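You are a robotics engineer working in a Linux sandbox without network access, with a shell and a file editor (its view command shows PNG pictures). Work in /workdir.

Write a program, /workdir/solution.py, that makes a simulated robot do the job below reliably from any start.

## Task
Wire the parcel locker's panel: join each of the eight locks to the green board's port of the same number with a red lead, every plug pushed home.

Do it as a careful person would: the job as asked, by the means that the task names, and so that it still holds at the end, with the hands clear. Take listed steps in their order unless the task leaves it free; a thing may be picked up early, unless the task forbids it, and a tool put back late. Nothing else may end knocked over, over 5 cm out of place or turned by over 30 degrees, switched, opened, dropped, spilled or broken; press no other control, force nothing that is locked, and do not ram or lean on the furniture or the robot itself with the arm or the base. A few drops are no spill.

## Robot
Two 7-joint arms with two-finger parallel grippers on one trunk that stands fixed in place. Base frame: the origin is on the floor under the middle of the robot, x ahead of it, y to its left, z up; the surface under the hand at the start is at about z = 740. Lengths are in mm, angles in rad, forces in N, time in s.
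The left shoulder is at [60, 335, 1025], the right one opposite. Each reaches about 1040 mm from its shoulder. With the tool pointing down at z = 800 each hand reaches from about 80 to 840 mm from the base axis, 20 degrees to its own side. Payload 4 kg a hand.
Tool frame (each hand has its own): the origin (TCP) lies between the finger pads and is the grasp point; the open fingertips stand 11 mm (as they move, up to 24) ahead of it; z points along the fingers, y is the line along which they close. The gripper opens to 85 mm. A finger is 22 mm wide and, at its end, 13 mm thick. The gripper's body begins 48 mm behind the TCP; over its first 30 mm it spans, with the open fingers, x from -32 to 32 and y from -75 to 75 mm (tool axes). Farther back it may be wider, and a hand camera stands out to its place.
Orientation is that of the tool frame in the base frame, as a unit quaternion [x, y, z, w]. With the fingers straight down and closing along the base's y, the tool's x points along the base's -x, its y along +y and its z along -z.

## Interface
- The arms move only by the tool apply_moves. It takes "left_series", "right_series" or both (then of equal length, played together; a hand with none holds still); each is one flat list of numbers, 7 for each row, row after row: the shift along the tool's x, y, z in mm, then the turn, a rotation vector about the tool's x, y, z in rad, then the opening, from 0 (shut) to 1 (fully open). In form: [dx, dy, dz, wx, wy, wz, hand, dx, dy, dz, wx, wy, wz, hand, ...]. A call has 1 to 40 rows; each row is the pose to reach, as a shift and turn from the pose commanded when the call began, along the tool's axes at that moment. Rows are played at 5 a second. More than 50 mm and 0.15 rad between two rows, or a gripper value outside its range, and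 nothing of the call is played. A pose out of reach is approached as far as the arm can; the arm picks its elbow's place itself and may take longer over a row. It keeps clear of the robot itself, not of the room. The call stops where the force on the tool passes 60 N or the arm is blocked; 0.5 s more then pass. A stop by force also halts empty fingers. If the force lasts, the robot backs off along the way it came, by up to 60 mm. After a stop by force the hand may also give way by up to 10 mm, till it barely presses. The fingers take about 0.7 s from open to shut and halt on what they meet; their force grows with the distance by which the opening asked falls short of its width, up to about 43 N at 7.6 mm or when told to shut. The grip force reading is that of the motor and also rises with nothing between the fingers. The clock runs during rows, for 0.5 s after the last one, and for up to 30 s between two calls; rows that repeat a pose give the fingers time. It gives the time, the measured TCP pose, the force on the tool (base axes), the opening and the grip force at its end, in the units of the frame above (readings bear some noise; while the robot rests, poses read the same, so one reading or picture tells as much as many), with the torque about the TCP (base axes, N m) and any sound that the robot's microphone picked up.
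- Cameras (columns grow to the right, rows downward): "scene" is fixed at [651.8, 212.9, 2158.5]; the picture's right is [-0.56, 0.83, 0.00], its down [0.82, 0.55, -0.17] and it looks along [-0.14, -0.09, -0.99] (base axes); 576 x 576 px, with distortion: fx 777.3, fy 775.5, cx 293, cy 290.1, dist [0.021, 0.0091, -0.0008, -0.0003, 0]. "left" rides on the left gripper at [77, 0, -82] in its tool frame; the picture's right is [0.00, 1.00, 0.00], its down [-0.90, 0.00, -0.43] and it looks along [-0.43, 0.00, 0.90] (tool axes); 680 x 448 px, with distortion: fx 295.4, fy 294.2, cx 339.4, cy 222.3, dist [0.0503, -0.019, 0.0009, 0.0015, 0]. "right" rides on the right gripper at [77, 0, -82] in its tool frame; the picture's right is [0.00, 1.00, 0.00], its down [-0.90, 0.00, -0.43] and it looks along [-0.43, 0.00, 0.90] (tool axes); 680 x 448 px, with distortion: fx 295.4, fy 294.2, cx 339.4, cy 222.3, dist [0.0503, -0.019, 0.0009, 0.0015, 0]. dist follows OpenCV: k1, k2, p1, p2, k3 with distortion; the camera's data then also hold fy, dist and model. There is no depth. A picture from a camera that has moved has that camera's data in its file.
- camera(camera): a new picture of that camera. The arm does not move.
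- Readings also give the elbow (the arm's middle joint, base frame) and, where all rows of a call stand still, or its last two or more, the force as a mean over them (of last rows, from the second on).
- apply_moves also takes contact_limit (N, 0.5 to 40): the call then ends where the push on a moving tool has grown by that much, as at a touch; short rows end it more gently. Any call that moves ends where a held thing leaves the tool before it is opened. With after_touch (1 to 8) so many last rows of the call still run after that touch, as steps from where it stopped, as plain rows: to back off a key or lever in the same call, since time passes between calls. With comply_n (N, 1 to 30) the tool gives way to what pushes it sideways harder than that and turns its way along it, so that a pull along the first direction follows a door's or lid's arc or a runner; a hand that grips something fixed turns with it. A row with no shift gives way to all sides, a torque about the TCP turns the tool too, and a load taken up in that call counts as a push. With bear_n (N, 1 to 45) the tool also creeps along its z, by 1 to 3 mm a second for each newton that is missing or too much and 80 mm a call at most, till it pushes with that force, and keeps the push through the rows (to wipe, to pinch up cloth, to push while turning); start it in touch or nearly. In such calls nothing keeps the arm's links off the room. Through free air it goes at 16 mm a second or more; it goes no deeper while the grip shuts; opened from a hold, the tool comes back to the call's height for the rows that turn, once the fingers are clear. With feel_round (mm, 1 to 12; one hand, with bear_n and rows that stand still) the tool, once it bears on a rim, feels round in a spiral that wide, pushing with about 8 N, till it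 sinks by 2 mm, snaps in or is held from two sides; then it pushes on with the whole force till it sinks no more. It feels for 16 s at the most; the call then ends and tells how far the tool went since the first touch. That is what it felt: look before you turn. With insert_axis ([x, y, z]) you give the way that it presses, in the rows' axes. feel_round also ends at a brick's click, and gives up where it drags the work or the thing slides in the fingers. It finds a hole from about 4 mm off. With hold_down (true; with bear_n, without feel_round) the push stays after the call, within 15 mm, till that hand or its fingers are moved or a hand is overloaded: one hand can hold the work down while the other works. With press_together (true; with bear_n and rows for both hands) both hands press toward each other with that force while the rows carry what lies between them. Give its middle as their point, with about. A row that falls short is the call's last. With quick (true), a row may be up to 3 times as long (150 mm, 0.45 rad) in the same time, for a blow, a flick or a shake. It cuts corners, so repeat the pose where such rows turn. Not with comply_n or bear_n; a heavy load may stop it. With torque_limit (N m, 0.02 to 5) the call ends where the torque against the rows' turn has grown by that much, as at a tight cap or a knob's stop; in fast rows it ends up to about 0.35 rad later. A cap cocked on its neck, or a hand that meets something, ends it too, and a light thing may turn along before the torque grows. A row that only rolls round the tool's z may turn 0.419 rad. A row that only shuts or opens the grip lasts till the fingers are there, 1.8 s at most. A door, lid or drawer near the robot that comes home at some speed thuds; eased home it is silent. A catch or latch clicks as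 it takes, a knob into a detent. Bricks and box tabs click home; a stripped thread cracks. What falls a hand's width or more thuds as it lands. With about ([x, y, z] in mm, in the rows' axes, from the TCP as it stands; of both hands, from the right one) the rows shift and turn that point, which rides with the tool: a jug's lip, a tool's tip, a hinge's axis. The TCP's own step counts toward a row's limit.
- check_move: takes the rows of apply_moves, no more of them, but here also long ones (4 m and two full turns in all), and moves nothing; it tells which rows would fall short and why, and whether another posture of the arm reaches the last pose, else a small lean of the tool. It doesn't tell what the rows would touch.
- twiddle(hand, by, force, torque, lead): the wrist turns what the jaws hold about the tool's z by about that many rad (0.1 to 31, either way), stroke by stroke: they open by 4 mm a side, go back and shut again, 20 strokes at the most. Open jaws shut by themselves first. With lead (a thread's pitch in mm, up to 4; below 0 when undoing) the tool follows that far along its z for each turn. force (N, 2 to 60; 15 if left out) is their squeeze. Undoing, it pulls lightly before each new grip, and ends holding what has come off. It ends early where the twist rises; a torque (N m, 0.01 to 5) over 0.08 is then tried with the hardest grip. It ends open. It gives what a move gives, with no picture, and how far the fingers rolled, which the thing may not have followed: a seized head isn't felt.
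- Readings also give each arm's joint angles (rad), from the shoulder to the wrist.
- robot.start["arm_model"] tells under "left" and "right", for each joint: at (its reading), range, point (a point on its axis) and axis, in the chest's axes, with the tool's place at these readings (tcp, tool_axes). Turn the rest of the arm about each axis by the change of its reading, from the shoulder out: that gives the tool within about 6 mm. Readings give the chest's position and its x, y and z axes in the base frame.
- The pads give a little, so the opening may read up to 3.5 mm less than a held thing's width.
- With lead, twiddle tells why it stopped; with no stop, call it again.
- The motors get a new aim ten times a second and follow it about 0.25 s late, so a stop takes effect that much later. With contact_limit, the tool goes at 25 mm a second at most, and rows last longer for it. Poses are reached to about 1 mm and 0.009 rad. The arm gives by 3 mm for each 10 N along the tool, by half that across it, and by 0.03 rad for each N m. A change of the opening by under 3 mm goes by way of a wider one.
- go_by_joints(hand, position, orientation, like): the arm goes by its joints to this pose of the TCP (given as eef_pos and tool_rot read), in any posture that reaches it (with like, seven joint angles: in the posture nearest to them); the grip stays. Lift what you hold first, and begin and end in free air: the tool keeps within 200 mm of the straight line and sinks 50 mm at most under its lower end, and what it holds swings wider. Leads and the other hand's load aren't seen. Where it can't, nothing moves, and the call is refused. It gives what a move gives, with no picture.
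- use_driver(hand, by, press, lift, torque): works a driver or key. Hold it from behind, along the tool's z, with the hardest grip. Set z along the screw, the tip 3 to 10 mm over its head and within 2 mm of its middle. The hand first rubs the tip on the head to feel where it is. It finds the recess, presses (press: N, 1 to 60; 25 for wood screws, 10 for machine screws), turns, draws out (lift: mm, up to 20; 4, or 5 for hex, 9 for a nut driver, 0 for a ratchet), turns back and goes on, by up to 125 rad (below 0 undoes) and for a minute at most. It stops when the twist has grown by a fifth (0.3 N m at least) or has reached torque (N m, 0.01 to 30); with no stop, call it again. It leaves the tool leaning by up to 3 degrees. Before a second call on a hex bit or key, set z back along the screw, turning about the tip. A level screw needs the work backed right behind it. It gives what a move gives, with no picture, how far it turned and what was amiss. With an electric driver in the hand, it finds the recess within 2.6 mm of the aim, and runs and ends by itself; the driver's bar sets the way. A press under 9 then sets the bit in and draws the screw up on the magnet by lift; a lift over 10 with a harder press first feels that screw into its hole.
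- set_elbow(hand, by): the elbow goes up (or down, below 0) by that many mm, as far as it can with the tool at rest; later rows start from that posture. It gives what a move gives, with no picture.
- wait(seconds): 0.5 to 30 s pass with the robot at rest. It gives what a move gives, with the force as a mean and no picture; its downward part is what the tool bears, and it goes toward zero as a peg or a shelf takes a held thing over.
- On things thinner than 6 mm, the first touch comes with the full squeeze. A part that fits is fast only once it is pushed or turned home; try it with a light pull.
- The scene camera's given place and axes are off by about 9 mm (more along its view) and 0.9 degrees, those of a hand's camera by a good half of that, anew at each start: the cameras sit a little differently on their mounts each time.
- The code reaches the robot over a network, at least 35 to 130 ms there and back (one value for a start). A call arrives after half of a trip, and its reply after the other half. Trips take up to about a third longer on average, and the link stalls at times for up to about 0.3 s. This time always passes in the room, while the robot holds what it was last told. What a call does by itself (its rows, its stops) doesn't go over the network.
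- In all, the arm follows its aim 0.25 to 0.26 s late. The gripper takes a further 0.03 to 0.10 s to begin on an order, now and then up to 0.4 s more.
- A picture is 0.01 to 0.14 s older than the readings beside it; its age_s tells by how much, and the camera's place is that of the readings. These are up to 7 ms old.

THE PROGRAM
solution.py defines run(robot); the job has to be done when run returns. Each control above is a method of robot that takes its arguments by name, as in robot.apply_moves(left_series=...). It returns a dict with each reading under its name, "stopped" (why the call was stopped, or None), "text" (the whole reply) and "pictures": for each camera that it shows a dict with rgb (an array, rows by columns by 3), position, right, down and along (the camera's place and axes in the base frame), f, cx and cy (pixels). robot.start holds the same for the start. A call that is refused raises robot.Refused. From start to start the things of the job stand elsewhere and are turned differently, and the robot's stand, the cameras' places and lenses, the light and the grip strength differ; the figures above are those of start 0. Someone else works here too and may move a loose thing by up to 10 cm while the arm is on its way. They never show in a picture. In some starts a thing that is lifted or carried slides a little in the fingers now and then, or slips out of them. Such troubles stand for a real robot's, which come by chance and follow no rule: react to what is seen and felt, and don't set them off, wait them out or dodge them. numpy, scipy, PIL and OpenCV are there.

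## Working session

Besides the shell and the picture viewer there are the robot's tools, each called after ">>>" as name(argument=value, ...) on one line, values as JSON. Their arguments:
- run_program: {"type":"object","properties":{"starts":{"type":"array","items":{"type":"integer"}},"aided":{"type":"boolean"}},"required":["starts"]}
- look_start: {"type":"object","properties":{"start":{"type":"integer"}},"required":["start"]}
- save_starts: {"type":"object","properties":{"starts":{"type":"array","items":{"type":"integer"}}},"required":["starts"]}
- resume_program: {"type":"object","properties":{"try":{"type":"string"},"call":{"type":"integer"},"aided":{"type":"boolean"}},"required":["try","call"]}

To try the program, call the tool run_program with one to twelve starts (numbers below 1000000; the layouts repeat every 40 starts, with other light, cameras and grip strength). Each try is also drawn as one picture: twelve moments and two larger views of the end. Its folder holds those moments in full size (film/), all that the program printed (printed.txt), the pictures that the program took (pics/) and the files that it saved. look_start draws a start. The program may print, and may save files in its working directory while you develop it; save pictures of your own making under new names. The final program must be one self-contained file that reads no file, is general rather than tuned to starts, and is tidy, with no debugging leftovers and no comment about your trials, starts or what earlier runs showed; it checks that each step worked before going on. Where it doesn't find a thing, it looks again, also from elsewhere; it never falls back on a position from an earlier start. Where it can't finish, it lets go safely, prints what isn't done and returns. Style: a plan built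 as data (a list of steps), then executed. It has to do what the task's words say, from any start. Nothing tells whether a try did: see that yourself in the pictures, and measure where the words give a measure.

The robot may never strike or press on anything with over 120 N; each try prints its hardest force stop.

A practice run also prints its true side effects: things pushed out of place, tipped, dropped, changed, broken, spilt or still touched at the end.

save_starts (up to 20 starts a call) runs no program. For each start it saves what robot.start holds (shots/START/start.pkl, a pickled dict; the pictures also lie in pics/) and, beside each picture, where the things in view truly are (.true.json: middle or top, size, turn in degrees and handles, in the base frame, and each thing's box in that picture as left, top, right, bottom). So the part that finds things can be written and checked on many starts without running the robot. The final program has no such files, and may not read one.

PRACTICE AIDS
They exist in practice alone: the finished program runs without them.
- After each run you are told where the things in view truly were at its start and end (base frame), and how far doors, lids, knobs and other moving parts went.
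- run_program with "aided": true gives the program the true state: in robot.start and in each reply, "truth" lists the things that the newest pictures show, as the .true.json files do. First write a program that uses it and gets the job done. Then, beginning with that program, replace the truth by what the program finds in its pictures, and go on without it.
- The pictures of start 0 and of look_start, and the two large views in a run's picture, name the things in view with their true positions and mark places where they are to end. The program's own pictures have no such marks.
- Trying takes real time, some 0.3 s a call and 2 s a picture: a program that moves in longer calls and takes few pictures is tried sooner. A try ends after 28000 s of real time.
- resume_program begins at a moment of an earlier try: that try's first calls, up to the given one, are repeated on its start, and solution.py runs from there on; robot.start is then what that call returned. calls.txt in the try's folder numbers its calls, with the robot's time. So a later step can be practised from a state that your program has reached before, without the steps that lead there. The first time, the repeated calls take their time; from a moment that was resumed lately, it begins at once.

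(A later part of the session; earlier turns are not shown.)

>>> run_program(starts=[38,78,118,158,198,76,77,286,287,299,304,309])

```text
start 38: the program ran to its end; ended at 897 s after 634 calls; force stops 0; side effects: none; picture: runs/029_start38/film.png
truly, at the start (base frame, mm): lock lead middle [394.0, 389.0, 743.0]; barrel plug middle [511.0, 396.0, 746.0], turned -99.0 degrees; barrel plug middle [504.0, 349.0, 746.0], turned -98.0 degrees; lock lead middle [521.0, 279.0, 743.0]; barrel plug middle [632.0, 317.0, 746.0], turned -83.0 degrees; barrel plug middle [638.0, 270.0, 746.0], turned -83.0 degrees; lock lead middle [432.0, 155.0, 743.0]; barrel plug middle [544.0, 193.0, 746.0], turned -83.0 degrees; barrel plug middle [549.0, 146.0, 746.0], turned -83.0 degrees; lock lead middle [422.0, 87.0, 744.0]; barrel plug middle [539.0, 106.0, 746.0], turned -90.0 degrees; barrel plug middle [536.0, 63.0, 746.0], turned -95.0 degrees; lock lead middle [508.0, 60.0, 743.0]; barrel plug middle [627.0, 61.0, 746.0], turned -102.0 degrees; barrel plug middle [614.0, 15.0, 746.0], turned -98.0 degrees; lock lead middle [460.0, -141.0, 743.0]
truly, at the end (base frame, mm): lock lead middle [570.0, 269.0, 760.0]; barrel plug middle [667.0, 391.0, 776.0], turned -90.0 degrees; barrel plug middle [667.0, 149.0, 775.0], turned -90.0 degrees; lock lead middle [566.0, 225.0, 756.0]; barrel plug middle [667.0, 329.0, 775.0], turned -89.0 degrees; barrel plug middle [667.0, 115.0, 775.0], turned -90.0 degrees; lock lead middle [561.0, 172.0, 758.0]; barrel plug middle [667.0, 267.0, 775.0], turned -89.0 degrees; barrel plug middle [667.0, 81.0, 776.0], turned -89.0 degrees; lock lead middle [558.0, 129.0, 758.0]; barrel plug middle [667.0, 205.0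, 775.0], turned -90.0 degrees; barrel plug middle [667.0, 47.0, 776.0], turned -90.0 degrees; lock lead middle [558.0, -65.0, 757.0]; barrel plug middle [667.0, 13.0, 776.0], turned -90.0 degrees; barrel plug middle [667.0, -145.0, 775.0], turned -91.0 degrees; lock lead middle [565.0, -130.0, 757.0]
Letting go to look again: the fingers did not get just what they went for.
Letting go to look again: the fingers did not get just what they went for.
Letting go to look again: the fingers did not get just what they went for.
All eight locks are wired.

start 78: the program ran to its end; ended at 803 s after 567 calls; force stops 0; side effects: none; picture: runs/029_start78/film.png
truly, at the start (base frame, mm): lock lead middle [394.0, 389.0, 743.0]; barrel plug middle [511.0, 396.0, 746.0], turned -99.0 degrees; barrel plug middle [504.0, 349.0, 746.0], turned -98.0 degrees; lock lead middle [521.0, 279.0, 743.0]; barrel plug middle [632.0, 317.0, 746.0], turned -83.0 degrees; barrel plug middle [638.0, 270.0, 746.0], turned -83.0 degrees; lock lead middle [432.0, 155.0, 743.0]; barrel plug middle [544.0, 193.0, 746.0], turned -83.0 degrees; barrel plug middle [549.0, 146.0, 746.0], turned -83.0 degrees; lock lead middle [422.0, 87.0, 744.0]; barrel plug middle [539.0, 106.0, 746.0], turned -90.0 degrees; barrel plug middle [536.0, 63.0, 746.0], turned -95.0 degrees; lock lead middle [508.0, 60.0, 743.0]; barrel plug middle [627.0, 61.0, 746.0], turned -102.0 degrees; barrel plug middle [614.0, 15.0, 746.0], turned -98.0 degrees; lock lead middle [460.0, -141.0, 743.0]
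truly, at the end (base frame, mm): lock lead middle [570.0, 269.0, 761.0]; barrel plug middle [667.0, 391.0, 776.0], turned -90.0 degrees; barrel plug middle [667.0, 149.0, 776.0], turned -90.0 degrees; lock lead middle [565.0, 223.0, 760.0]; barrel plug middle [667.0, 329.0, 776.0], turned -90.0 degrees; barrel plug middle [667.0, 115.0, 776.0], turned -90.0 degrees; lock lead middle [561.0, 171.0, 758.0]; barrel plug middle [667.0, 267.0, 776.0], turned -90.0 degrees; barrel plug middle [667.0, 81.0, 776.0], turned -90.0 degrees; lock lead middle [558.0, 128.0, 759.0]; barrel plug middle [667.0, 205.0, 776.0], turned -90.0 degrees; barrel plug middle [666.0, 47.0, 777.0], turned -91.0 degrees; lock lead middle [558.0, -65.0, 758.0]; barrel plug middle [667.0, 13.0, 776.0], turned -90.0 degrees; barrel plug middle [667.0, -145.0, 776.0], turned -91.0 degrees; lock lead middle [561.0, -114.0, 758.0]
Letting go to look again: the plug did not snap home.
All eight locks are wired.

start 118: the program ran to its end; ended at 817 s after 583 calls; force stops 0; side effects: none; picture: runs/029_start118/film.png
truly, at the start (base frame, mm): lock lead middle [394.0, 389.0, 743.0]; barrel plug middle [511.0, 396.0, 746.0], turned -99.0 degrees; barrel plug middle [504.0, 349.0, 746.0], turned -98.0 degrees; lock lead middle [521.0, 279.0, 743.0]; barrel plug middle [632.0, 317.0, 746.0], turned -83.0 degrees; barrel plug middle [638.0, 270.0, 746.0], turned -83.0 degrees; lock lead middle [432.0, 155.0, 743.0]; barrel plug middle [544.0, 193.0, 746.0], turned -83.0 degrees; barrel plug middle [549.0, 146.0, 746.0], turned -83.0 degrees; lock lead middle [422.0, 87.0, 744.0]; barrel plug middle [539.0, 106.0, 746.0], turned -90.0 degrees; barrel plug middle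 [536.0, 63.0, 746.0], turned -95.0 degrees; lock lead middle [508.0, 60.0, 743.0]; barrel plug middle [627.0, 61.0, 746.0], turned -102.0 degrees; barrel plug middle [614.0, 15.0, 746.0], turned -98.0 degrees; lock lead middle [460.0, -141.0, 743.0]
truly, at the end (base frame, mm): lock lead middle [570.0, 269.0, 762.0]; barrel plug middle [667.0, 391.0, 776.0], turned -90.0 degrees; barrel plug middle [667.0, 149.0, 776.0], turned -90.0 degrees; lock lead middle [566.0, 225.0, 758.0]; barrel plug middle [667.0, 329.0, 776.0], turned -90.0 degrees; barrel plug middle [667.0, 115.0, 776.0], turned -91.0 degrees; lock lead middle [561.0, 173.0, 759.0]; barrel plug middle [667.0, 267.0, 776.0], turned -90.0 degrees; barrel plug middle [667.0, 81.0, 776.0], turned -90.0 degrees; lock lead middle [558.0, 130.0, 760.0]; barrel plug middle [667.0, 205.0, 776.0], turned -90.0 degrees; barrel plug middle [667.0, 47.0, 777.0], turned -91.0 degrees; lock lead middle [558.0, -65.0, 758.0]; barrel plug middle [667.0, 13.0, 776.0], turned -90.0 degrees; barrel plug middle [667.0, -145.0, 776.0], turned -90.0 degrees; lock lead middle [561.0, -117.0, 757.0]
All eight locks are wired.

start 158: the program ran to its end; ended at 880 s after 607 calls; force stops 0; side effects: none; picture: runs/029_start158/film.png
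truly, at the start (base frame, mm): lock lead middle [394.0, 390.0, 743.0]; barrel plug middle [511.0, 396.0, 746.0], turned -98.0 degrees; barrel plug middle [504.0, 350.0, 746.0], turned -98.0 degrees; lock lead middle [521.0, 279.0, 743.0]; barrel plug middle [632.0, 317.0, 746.0], turned -83.0 degrees; barrel plug middle [638.0, 270.0, 746.0], turned -83.0 degrees; lock lead middle [432.0, 155.0, 743.0]; barrel plug middle [543.0, 193.0, 746.0], turned -83.0 degrees; barrel plug middle [549.0, 146.0, 746.0], turned -83.0 degrees; lock lead middle [422.0, 87.0, 744.0]; barrel plug middle [539.0, 106.0, 746.0], turned -90.0 degrees; barrel plug middle [536.0, 63.0, 746.0], turned -95.0 degrees; lock lead middle [508.0, 61.0, 743.0]; barrel plug middle [627.0, 62.0, 746.0], turned -102.0 degrees; barrel plug middle [614.0, 16.0, 746.0], turned -97.0 degrees; lock lead middle [460.0, -141.0, 743.0]
truly, at the end (base frame, mm): lock lead middle [570.0, 270.0, 760.0]; barrel plug middle [667.0, 391.0, 776.0], turned -90.0 degrees; barrel plug middle [667.0, 149.0, 776.0], turned -90.0 degrees; lock lead middle [565.0, 222.0, 759.0]; barrel plug middle [667.0, 329.0, 776.0], turned -90.0 degrees; barrel plug middle [667.0, 115.0, 776.0], turned -90.0 degrees; lock lead middle [561.0, 169.0, 757.0]; barrel plug middle [666.0, 267.0, 775.0], turned -90.0 degrees; barrel plug middle [667.0, 81.0, 776.0], turned -90.0 degrees; lock lead middle [562.0, 147.0, 759.0]; barrel plug middle [667.0, 205.0, 776.0], turned -90.0 degrees; barrel plug middle [666.0, 48.0, 777.0], turned -91.0 degrees; lock lead middle [558.0, -64.0, 757.0]; barrel plug middle [667.0, 13.0, 776.0], turned -90.0 degrees; barrel plug middle [667.0, -144.0, 776.0], turned -91.0 degrees; lock lead middle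 [561.0, -117.0, 758.0]
All eight locks are wired.

start 198: the program ran to its end; ended at 1227 s after 876 calls; force stops 0; side effects: none; picture: runs/029_start198/film.png
truly, at the start (base frame, mm): lock lead middle [394.0, 389.0, 743.0]; barrel plug middle [511.0, 396.0, 746.0], turned -99.0 degrees; barrel plug middle [504.0, 349.0, 746.0], turned -98.0 degrees; lock lead middle [521.0, 279.0, 743.0]; barrel plug middle [632.0, 317.0, 746.0], turned -83.0 degrees; barrel plug middle [638.0, 270.0, 746.0], turned -83.0 degrees; lock lead middle [432.0, 155.0, 743.0]; barrel plug middle [544.0, 193.0, 746.0], turned -83.0 degrees; barrel plug middle [549.0, 146.0, 746.0], turned -83.0 degrees; lock lead middle [422.0, 87.0, 744.0]; barrel plug middle [539.0, 106.0, 746.0], turned -90.0 degrees; barrel plug middle [536.0, 63.0, 746.0], turned -95.0 degrees; lock lead middle [508.0, 60.0, 743.0]; barrel plug middle [627.0, 61.0, 746.0], turned -102.0 degrees; barrel plug middle [614.0, 15.0, 746.0], turned -98.0 degrees; lock lead middle [460.0, -141.0, 743.0]
truly, at the end (base frame, mm): lock lead middle [570.0, 269.0, 760.0]; barrel plug middle [667.0, 391.0, 775.0], turned -90.0 degrees; barrel plug middle [667.0, 149.0, 776.0], turned -90.0 degrees; lock lead middle [565.0, 224.0, 757.0]; barrel plug middle [667.0, 329.0, 776.0], turned -89.0 degrees; barrel plug middle [667.0, 115.0, 776.0], turned -90.0 degrees; lock lead middle [561.0, 173.0, 758.0]; barrel plug middle [667.0, 267.0, 775.0], turned -90.0 degrees; barrel plug middle [667.0, 81.0, 776.0], turned -90.0 degrees; lock lead middle [558.0, 129.0, 760.0]; barrel plug middle [667.0, 205.0, 776.0], turned -90.0 degrees; barrel plug middle [666.0, 47.0, 777.0], turned -91.0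 degrees; lock lead middle [558.0, -65.0, 759.0]; barrel plug middle [667.0, 13.0, 776.0], turned -90.0 degrees; barrel plug middle [667.0, -145.0, 776.0], turned -91.0 degrees; lock lead middle [563.0, -128.0, 758.0]
Letting go to look again: the fingers did not get just what they went for.
Letting go to look again: the fingers did not get just what they went for.
Letting go to look again: the fingers did not get just what they went for.
Letting go to look again: the fingers did not get just what they went for.
Letting go to look again: a finger landed on something.
Letting go to look again: the fingers did not get just what they went for.
Letting go to look again: the fingers did not get just what they went for.
Letting go to look again: the fingers did not get just what they went for.
Letting go to look again: the fingers did not get just what they went for.
Letting go to look again: the fingers did not get just what they went for.
Letting go to look again: the fingers did not get just what they went for.
All eight locks are wired.

start 76: the program ran to its end; ended at 943 s after 653 calls; force stops 0; side effects: none; picture: runs/029_start76/film.png
truly, at the start (base frame, mm): lock lead middle [511.0, 247.0, 744.0]; barrel plug middle [602.0, 321.0, 746.0], turned -59.0 degrees; barrel plug middle [625.0, 281.0, 746.0], turned -63.0 degrees; lock lead middle [518.0, 189.0, 744.0]; barrel plug middle [635.0, 181.0, 746.0], turned -102.0 degrees; barrel plug middle [623.0, 137.0, 746.0], turned -105.0 degrees; lock lead middle [536.0, 37.0, 743.0]; barrel plug middle [642.0, 89.0, 746.0], turned -76.0 degrees; barrel plug middle [654.0, 43.0, 746.0], turned -76.0 degrees; lock lead middle [572.0, 2.0, 745.0]; barrel plug middle [689.0, -12.0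, 746.0], turned -111.0 degrees; barrel plug middle [672.0, -56.0, 746.0], turned -111.0 degrees; lock lead middle [485.0, -49.0, 743.0]; barrel plug middle [600.0, -24.0, 746.0], turned -90.0 degrees; barrel plug middle [600.0, -71.0, 746.0], turned -90.0 degrees; lock lead middle [475.0, -225.0, 743.0]
truly, at the end (base frame, mm): lock lead middle [619.0, 167.0, 763.0]; barrel plug middle [716.0, 291.0, 776.0], turned -89.0 degrees; barrel plug middle [717.0, 49.0, 776.0], turned -90.0 degrees; lock lead middle [615.0, 124.0, 758.0]; barrel plug middle [717.0, 229.0, 776.0], turned -90.0 degrees; barrel plug middle [717.0, 15.0, 776.0], turned -90.0 degrees; lock lead middle [610.0, 35.0, 758.0]; barrel plug middle [717.0, 105.0, 776.0], turned -90.0 degrees; barrel plug middle [717.0, -53.0, 776.0], turned -90.0 degrees; lock lead middle [611.0, 64.0, 761.0]; barrel plug middle [717.0, 167.0, 776.0], turned -89.0 degrees; barrel plug middle [717.0, -19.0, 776.0], turned -90.0 degrees; lock lead middle [608.0, -167.0, 759.0]; barrel plug middle [717.0, -87.0, 776.0], turned -90.0 degrees; barrel plug middle [717.0, -245.0, 776.0], turned -90.0 degrees; lock lead middle [611.0, -213.0, 758.0]
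All eight locks are wired.

start 77: the program ran to its end; ended at 962 s after 660 calls; force stops 0; side effects: none; picture: runs/029_start77/film.png
truly, at the start (base frame, mm): lock lead middle [380.0, 353.0, 743.0]; barrel plug middle [494.0, 324.0, 746.0], turned -116.0 degrees; barrel plug middle [474.0, 282.0, 746.0], turned -116.0 degrees; lock lead middle [426.0, 250.0, 743.0]; barrel plug middle [544.0, 243.0, 746.0], turned -106.0 degrees; barrel plug middle [531.0, 197.0, 746.0], turned -106.0 degrees; lock lead middle [435.0, 174.0, 743.0]; barrel plug middle [547.0, 137.0, 746.0], turned -120.0 degrees; barrel plug middle [523.0, 96.0, 746.0], turned -120.0 degrees; lock lead middle [444.0, -6.0, 743.0]; barrel plug middle [550.0, 45.0, 746.0], turned -76.0 degrees; barrel plug middle [561.0, -1.0, 746.0], turned -76.0 degrees; lock lead middle [465.0, -73.0, 743.0]; barrel plug middle [580.0, -48.0, 746.0], turned -90.0 degrees; barrel plug middle [580.0, -95.0, 746.0], turned -90.0 degrees; lock lead middle [440.0, -210.0, 743.0]
truly, at the end (base frame, mm): lock lead middle [520.0, 220.0, 760.0]; barrel plug middle [617.0, 341.0, 776.0], turned -90.0 degrees; barrel plug middle [617.0, 99.0, 776.0], turned -90.0 degrees; lock lead middle [513.0, 132.0, 758.0]; barrel plug middle [617.0, 217.0, 776.0], turned -90.0 degrees; barrel plug middle [617.0, 31.0, 776.0], turned -91.0 degrees; lock lead middle [517.0, 162.0, 757.0]; barrel plug middle [617.0, 279.0, 776.0], turned -90.0 degrees; barrel plug middle [617.0, 65.0, 776.0], turned -90.0 degrees; lock lead middle [519.0, 95.0, 760.0]; barrel plug middle [617.0, 155.0, 776.0], turned -89.0 degrees; barrel plug middle [616.0, -2.0, 776.0], turned -93.0 degrees; lock lead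 middle [508.0, -115.0, 758.0]; barrel plug middle [617.0, -37.0, 776.0], turned -90.0 degrees; barrel plug middle [617.0, -195.0, 776.0], turned -90.0 degrees; lock lead middle [511.0, -164.0, 757.0]
Letting go to look again: the fingers did not get just what they went for.
All eight locks are wired.

start 286: the program ran to its end; ended at 885 s after 633 calls; force stops 0; side effects: none; picture: runs/029_start286/film.png
truly, at the start (base frame, mm): lock lead middle [456.0, 306.0, 743.0]; barrel plug middle [553.0, 373.0, 746.0], turned -67.0 degrees; barrel plug middle [572.0, 329.0, 746.0], turned -67.0 degrees; lock lead middle [556.0, 286.0, 744.0]; barrel plug middle [674.0, 290.0, 746.0], turned -99.0 degrees; barrel plug middle [666.0, 243.0, 746.0], turned -100.0 degrees; lock lead middle [453.0, 137.0, 743.0]; barrel plug middle [562.0, 182.0, 746.0], turned -79.0 degrees; barrel plug middle [571.0, 136.0, 746.0], turned -79.0 degrees; lock lead middle [574.0, 81.0, 743.0]; barrel plug middle [685.0, 119.0, 746.0], turned -83.0 degrees; barrel plug middle [691.0, 73.0, 746.0], turned -83.0 degrees; lock lead middle [512.0, -82.0, 744.0]; barrel plug middle [606.0, -12.0, 746.0], turned -65.0 degrees; barrel plug middle [626.0, -55.0, 746.0], turned -64.0 degrees; lock lead middle [473.0, -118.0, 744.0]
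truly, at the end (base frame, mm): lock lead middle [621.0, 270.0, 761.0]; barrel plug middle [717.0, 391.0, 776.0], turned -90.0 degrees; barrel plug middle [717.0, 149.0, 776.0], turned -90.0 degrees; lock lead middle [615.0, 222.0, 758.0]; barrel plug middle [717.0, 329.0, 776.0], turned -90.0 degrees; barrel plug middle [717.0, 115.0, 776.0], turned -91.0 degrees; lock lead middle [611.0, 174.0, 759.0]; barrel plug middle [717.0, 267.0, 776.0], turned -90.0 degrees; barrel plug middle [717.0, 81.0, 775.0], turned -90.0 degrees; lock lead middle [608.0, 126.0, 757.0]; barrel plug middle [717.0, 205.0, 776.0], turned -89.0 degrees; barrel plug middle [717.0, 47.0, 776.0], turned -91.0 degrees; lock lead middle [609.0, -79.0, 762.0]; barrel plug middle [717.0, 13.0, 776.0], turned -90.0 degrees; barrel plug middle [717.0, -145.0, 776.0], turned -90.0 degrees; lock lead middle [624.0, -133.0, 760.0]
All eight locks are wired.

start 287: the program ran to its end; ended at 1155 s after 780 calls; force stops 0; side effects: none; picture: runs/029_start287/film.png
truly, at the start (base frame, mm): lock lead middle [473.0, 315.0, 743.0]; barrel plug middle [587.0, 343.0, 746.0], turned -88.0 degrees; barrel plug middle [589.0, 296.0, 746.0], turned -88.0 degrees; lock lead middle [467.0, 214.0, 743.0]; barrel plug middle [578.0, 253.0, 746.0], turned -82.0 degrees; barrel plug middle [584.0, 207.0, 746.0], turned -82.0 degrees; lock lead middle [462.0, 112.0, 744.0]; barrel plug middle [572.0, 161.0, 746.0], turned -72.0 degrees; barrel plug middle [576.0, 115.0, 746.0], turned -86.0 degrees; lock lead middle [477.0, 85.0, 747.0]; barrel plug middle [590.0, 51.0, 746.0], turned 76.0 degrees; barrel plug middle [552.0, 7.0, 747.0], turned 37.0 degrees; lock lead middle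 [389.0, -60.0, 743.0]; barrel plug middle [502.0, -29.0, 746.0], turned -87.0 degrees; barrel plug middle [505.0, -76.0, 746.0], turned -87.0 degrees; lock lead middle [461.0, -165.0, 743.0]
truly, at the end (base frame, mm): lock lead middle [527.0, 198.0, 778.0]; barrel plug middle [617.0, 341.0, 776.0], turned -89.0 degrees; barrel plug middle [616.0, 99.0, 776.0], turned -90.0 degrees; lock lead middle [525.0, 157.0, 774.0]; barrel plug middle [616.0, 279.0, 777.0], turned -89.0 degrees; barrel plug middle [617.0, 65.0, 775.0], turned -90.0 degrees; lock lead middle [516.0, 129.0, 762.0]; barrel plug middle [616.0, 217.0, 775.0], turned -89.0 degrees; barrel plug middle [617.0, 32.0, 776.0], turned -92.0 degrees; lock lead middle [513.0, 68.0, 766.0]; barrel plug middle [617.0, -3.0, 776.0], turned 90.0 degrees; barrel plug middle [616.0, 155.0, 775.0], turned 92.0 degrees; lock lead middle [508.0, -117.0, 760.0]; barrel plug middle [617.0, -37.0, 776.0], turned -90.0 degrees; barrel plug middle [617.0, -195.0, 776.0], turned -90.0 degrees; lock lead middle [511.0, -162.0, 758.0]
Letting go to look again: a finger landed on something.
Letting go to look again: the fingers did not get just what they went for.
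All eight locks are wired.

start 299: the program ran to its end; ended at 995 s after 661 calls; force stops 0; side effects: none; picture: runs/029_start299/film.png
truly, at the start (base frame, mm): lock lead middle [450.0, 283.0, 743.0]; barrel plug middle [563.0, 317.0, 746.0], turned -85.0 degrees; barrel plug middle [567.0, 270.0, 746.0], turned -85.0 degrees; lock lead middle [563.0, 391.0, 743.0]; barrel plug middle [673.0, 350.0, 746.0], turned -122.0 degrees; barrel plug middle [648.0, 310.0, 746.0], turned -122.0 degrees; lock lead middle [499.0, 206.0, 743.0]; barrel plug middle [616.0, 204.0, 746.0], turned -103.0 degrees; barrel plug middle [606.0, 158.0, 746.0], turned -103.0 degrees; lock lead middle [469.0, 68.0, 743.0]; barrel plug middle [582.0, 100.0, 746.0], turned -86.0 degrees; barrel plug middle [585.0, 54.0, 746.0], turned -86.0 degrees; lock lead middle [570.0, -80.0, 743.0]; barrel plug middle [662.0, -6.0, 746.0], turned -67.0 degrees; barrel plug middle [683.0, -49.0, 746.0], turned -62.0 degrees; lock lead middle [551.0, -91.0, 745.0]
truly, at the end (base frame, mm): lock lead middle [621.0, 264.0, 761.0]; barrel plug middle [717.0, 391.0, 776.0], turned -90.0 degrees; barrel plug middle [717.0, 149.0, 776.0], turned -90.0 degrees; lock lead middle [615.0, 232.0, 760.0]; barrel plug middle [717.0, 329.0, 775.0], turned -90.0 degrees; barrel plug middle [717.0, 115.0, 775.0], turned -90.0 degrees; lock lead middle [611.0, 173.0, 757.0]; barrel plug middle [717.0, 267.0, 775.0], turned -89.0 degrees; barrel plug middle [717.0, 81.0, 776.0], turned -90.0 degrees; lock lead middle [608.0, 127.0, 758.0]; barrel plug middle [717.0, 205.0, 776.0], turned -90.0 degrees; barrel plug middle [717.0, 47.0, 776.0], turned -90.0 degrees; lock lead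 middle [608.0, -64.0, 758.0]; barrel plug middle [717.0, 13.0, 776.0], turned -90.0 degrees; barrel plug middle [717.0, -145.0, 775.0], turned -90.0 degrees; lock lead middle [616.0, -171.0, 756.0]
Letting go to look again: the fingers did not get just what they went for.
All eight locks are wired.

start 304: the program ran to its end; ended at 1010 s after 682 calls; force stops 0; side effects: none; picture: runs/029_start304/film.png
truly, at the start (base frame, mm): lock lead middle [394.0, 340.0, 743.0]; barrel plug middle [509.0, 315.0, 746.0], turned -114.0 degrees; barrel plug middle [490.0, 272.0, 746.0], turned -114.0 degrees; lock lead middle [523.0, 233.0, 743.0]; barrel plug middle [634.0, 277.0, 746.0], turned -83.0 degrees; barrel plug middle [639.0, 231.0, 746.0], turned -83.0 degrees; lock lead middle [449.0, 65.0, 744.0]; barrel plug middle [542.0, 146.0, 747.0], turned -56.0 degrees; barrel plug middle [554.0, 102.0, 749.0], turned -56.0 degrees; lock lead middle [516.0, 82.0, 744.0]; barrel plug middle [631.0, 54.0, 746.0], turned -117.0 degrees; barrel plug middle [609.0, 13.0, 746.0], turned -115.0 degrees; lock lead middle [446.0, -49.0, 743.0]; barrel plug middle [563.0, -58.0, 746.0], turned -106.0 degrees; barrel plug middle [550.0, -103.0, 746.0], turned -106.0 degrees; lock lead middle [427.0, -207.0, 743.0]
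truly, at the end (base frame, mm): lock lead middle [563.0, 170.0, 772.0]; barrel plug middle [667.0, 279.0, 776.0], turned -90.0 degrees; barrel plug middle [667.0, 65.0, 776.0], turned -90.0 degrees; lock lead middle [591.0, 194.0, 773.0]; barrel plug middle [667.0, 341.0, 776.0], turned -89.0 degrees; barrel plug middle [666.0, 99.0, 775.0], turned -90.0 degrees; lock lead middle [572.0, 125.0, 766.0]; barrel plug middle [667.0, 217.0, 775.0], turned -90.0 degrees; barrel plug middle [667.0, 32.0, 776.0], turned -91.0 degrees; lock lead middle [570.0, 82.0, 761.0]; barrel plug middle [667.0, 155.0, 775.0], turned -90.0 degrees; barrel plug middle [667.0, -3.0, 776.0], turned -91.0 degrees; lock lead middle [558.0, -115.0, 757.0]; barrel plug middle [667.0, -37.0, 776.0], turned -90.0 degrees; barrel plug middle [667.0, -195.0, 776.0], turned -90.0 degrees; lock lead middle [561.0, -163.0, 759.0]
All eight locks are wired.

start 309: the program ran to its end; ended at 957 s after 679 calls; force stops 0; side effects: none; picture: runs/029_start309/film.png
truly, at the start (base frame, mm): lock lead middle [372.0, 439.0, 743.0]; barrel plug middle [488.0, 456.0, 746.0], turned -93.0 degrees; barrel plug middle [486.0, 410.0, 746.0], turned -94.0 degrees; lock lead middle [426.0, 400.0, 744.0]; barrel plug middle [537.0, 361.0, 746.0], turned -121.0 degrees; barrel plug middle [513.0, 321.0, 746.0], turned -121.0 degrees; lock lead middle [378.0, 248.0, 743.0]; barrel plug middle [496.0, 248.0, 746.0], turned -102.0 degrees; barrel plug middle [487.0, 202.0, 746.0], turned -102.0 degrees; lock lead middle [428.0, 124.0, 743.0]; barrel plug middle [544.0, 145.0, 746.0], turned -91.0 degrees; barrel plug middle [542.0, 98.0, 746.0], turned -91.0 degrees; lock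 lead middle [441.0, -4.0, 743.0]; barrel plug middle [544.0, 53.0, 746.0], turned -75.0 degrees; barrel plug middle [559.0, 7.0, 746.0], turned -72.0 degrees; lock lead middle [363.0, -29.0, 744.0]
truly, at the end (base frame, mm): lock lead middle [521.0, 320.0, 760.0]; barrel plug middle [617.0, 441.0, 776.0], turned -90.0 degrees; barrel plug middle [617.0, 199.0, 776.0], turned -90.0 degrees; lock lead middle [515.0, 273.0, 759.0]; barrel plug middle [617.0, 379.0, 776.0], turned -90.0 degrees; barrel plug middle [617.0, 166.0, 776.0], turned -91.0 degrees; lock lead middle [511.0, 222.0, 757.0]; barrel plug middle [617.0, 317.0, 776.0], turned -90.0 degrees; barrel plug middle [617.0, 131.0, 776.0], turned -90.0 degrees; lock lead middle [509.0, 169.0, 759.0]; barrel plug middle [617.0, 255.0, 775.0], turned -90.0 degrees; barrel plug middle [617.0, 97.0, 776.0], turned -90.0 degrees; lock lead middle [509.0, -16.0, 757.0]; barrel plug middle [617.0, 63.0, 776.0], turned -90.0 degrees; barrel plug middle [617.0, -95.0, 776.0], turned -90.0 degrees; lock lead middle [511.0, -60.0, 759.0]
All eight locks are wired.
```

```bash
cd /workdir; cp -r src src_v9; python3 odd.py '029_start*' | cut -c1-200; cat showg.py; cat seq.sh
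```

```text
== 029_start38 21 scenes  END real 1658 All eight locks are wired.
  S15 cable(-75,-104,5|32) r7.1 r !the fingers did not get just what they went 
  S16 cable(-74,-119,5|36) r9.4 r !the fingers did not get just what they went 
  S17 cable(-63,-116,5|29) r10.1 r !the fingers did not get just what they went 
  S18 cable(-89,-141,6|35) r14.1 r
== 029_start76 22 scenes  END real 1568 All eight locks are wired.
  S3 cable(-137,-101,4|-59) r0.0 r
  S16 cable(-182,262,8|-27) r0.0 l
  S17 cable(-170,272,12|-9) r0.0 l
  S18 cable(-139,289,11|-51) r0.0 l
  S19 cable(-166,305,4|-53) r0.0 l
== 029_start77 22 scenes  END real 1704 All eight locks are wired.
  S13 (-38,288,6|35) r7.5 l>L3
  S14 cable(-102,88,2|-40) r2.9 l
  S16 cable(-155,-241,4|-64) r9.0 r !the fingers did not get just what they went 
  S17 cable(-147,-254,6|-67) r5.7 r
  S18 cable(-217,-136,3|-62) r0.0 r
  S20 (-14,299,36|0) r0.0 l PRESSlock2
== 029_start78 18 scenes  END real 1404 All eight locks are wired.
  S5 (-129,-64,8|-67) r0.0 r>P4 !the plug did not snap home
== 029_start118 19 scenes  END real 1445 All eight locks are wired.
  S15 cable(-92,-108,3|26) r4.8 r
  S17 (-14,-237,36|0) r0.0 r PRESSlock6
== 029_start158 20 scenes  END real 1613 All eight locks are wired.
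  S15 cable(-106,-116,2|23) r3.4 r
  S17 (-14,237,36|0) r0.0 l PRESSlock3
  S18 (-14,-237,36|0) r0.0 r PRESSlock6
== 029_start198 31 scenes  END real 2286 All eight locks are wired.
  S15 cable(-90,-112,5|36) r4.2 r !the fingers did not get just what they went 
  S16 cable(-74,-114,6|33) r6.3 r !the fingers did not get just what they went 
  S17 cable(-74,-123,4|36) r5.6 r !the fingers did not get just what they went 
  S18 cable(-90,-135,4|35) r13.8 r !the fingers did not get just what they went 
  S19 cable(-103,-146,4|35) r14.8 r
  S20 (-46,-70,6|42) r8.6 r !a finger landed on something
  S21 cable(-81,-101,6|42) r1.5 r !the fingers did not get just what they went 
  S22 cable(-77,-103,7|42) r2.6 r !the fingers did not get just what they went 
  S23 cable(-161,-168,2|36) r12.0 r !the fingers did not get just what they went 
  S24 cable(-119,-144,1|31) r18.4 r !the fingers did not get just what they went 
  S25 cable(-96,-126,4|40) r15.0 r !the fingers did not get just what they went 
  S26 cable(-70,-110,4|38) r6.2 r !the fingers did not get just what they went 
   ...
== 029_start286 21 scenes  END real 1570 All eight locks are wired.
  S7 cable(-156,231,5|-6) r0.0 l
  S10 cable(-206,213,1|-57) r0.0 l
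  S11 cable(-204,244,7|-18) r0.0 l
  S13 (-146,-178,7|-2) r7.5 r>L6
  S14 (-96,-109,7|9) r8.9 r>P6
  S19 (-14,237,36|0) r0.0 l PRESSlock3
== 029_start287 27 scenes  END real 1875 All eight locks are wired.
  S10 cable(-63,47,6|-42) r0.5 l
  S12 cable(-74,70,4|-40) r1.5 l
  S13 (-106,33,6|-64) r3.1 l !a finger landed on something
  S14 cable(-115,71,7|-57) r0.0 l
  S16 cable(-72,185,17|-9) r2.0 l !the fingers did not get just what they went 
  S17 cable(-93,176,13|15) r0.2 l
  S21 cable(-102,176,2|22) r0.8 l
  S23 P2-L2:50/50 (-14,237,36|0) r0.0 l PRESSlock3
  S24 P2-L2:50/50 (-14,175,36|0) r0.0 l PRESSlock4
  S25 P2-L2:50/50 (-14,85,36|0) r0.0 l PRESSport2
== 029_start299 22 scenes  END real 1626 All eight locks are wired.
  S15 cable(-151,210,5|49) r13.3 l !the fingers did not get just what they went 
  S16 cable(-212,120,4|67) r1.7 l
  S17 (-136,225,7|65) r12.9 l>L1
  S18 (-14,-175,36|0) r0.0 r PRESSlock5
  S19 (-14,-237,36|0) r0.0 r PRESSlock6
  S20 (-14,-299,36|0) r0.0 r PRESSlock7
== 029_start304 23 scenes  END real 1679 All eight locks are wired.
  S15 cable(-66,181,6|-17) r5.7 l
  S16 cable(-69,198,6|-1) r0.7 l
  S17 cable(-82,213,8|24) r2.1 l
  S19 P1-L1:50/50 (-14,237,36|0) r0.0 l PRESSlock3
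  S20 P1-L1:50/50 (-14,175,36|0) r0.0 l PRESSlock4
  S21 P1-L1:50/50 (-14,119,36|0) r0.0 l PRESSport1
== 029_start309 23 scenes  END real 1665 All eight locks are wired.
  S9 cable(-98,35,8|-32) r1.2 l
  S14 cable(-202,217,2|-49) r0.1 l
  S15 cable(-229,284,1|-76) r0.0 l
  S17 cable(-147,-223,13|-75) r3.9 r
  S19 cable(-116,-216,10|-88) r0.0 r
  S21 (-14,175,36|0) r0.0 l PRESSlock4
import sys
exec(open('/workdir/devlib.py').read())
R=Run(sys.argv[1]); ks=[int(k) for k in sys.argv[2].split(',')]
Y_=tuple(float(a) for a in sys.argv[3].split(',')); res=float(sys.argv[4]); X_=(-290,10)
ims=[]
for k in ks:
    im=R.draw(k,X_,Y_,res,z=float(sys.argv[5]) if len(sys.argv)>5 else 4); cv2.putText(im,str(k),(5,im.shape[0]-8),0,0.7,(255,255,0),2)
    px=lambda p:np.stack([(Y_[1]-np.asarray(p)[...,1])/res,(X_[1]-np.asarray(p)[...,0])/res],-1)
    for x in R.L:
        if x['kind']=='take' and x['scene']==k:
            g=Grasp(*x['grasp']); draw_grasp(im,px,g._replace(spot=Spot(*g.spot)))
    ims.append(im)
save('a',grid(ims,max(1,int(1900//ims[0].shape[1]))))
grep -E "^(TAKE|INSERT|DRAW|SCENE|TROUBLE|PRESS)" runs/$1/dev.txt | awk '/^SCENE/{printf "; S%s ",$2} /^TAKE/{printf "%s ",$3; for(i=1;i<NF;i++) if($i=="risk") printf "r%s ",$(i+1)} /^INSERT/{printf "%s%s",toupper(substr($2,3,1)),substr($3,1,1)} /^DRAW/{printf "draw"} /^TROUBLE/{printf "!"} /^PRESS/{printf "press"}'; echo
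```

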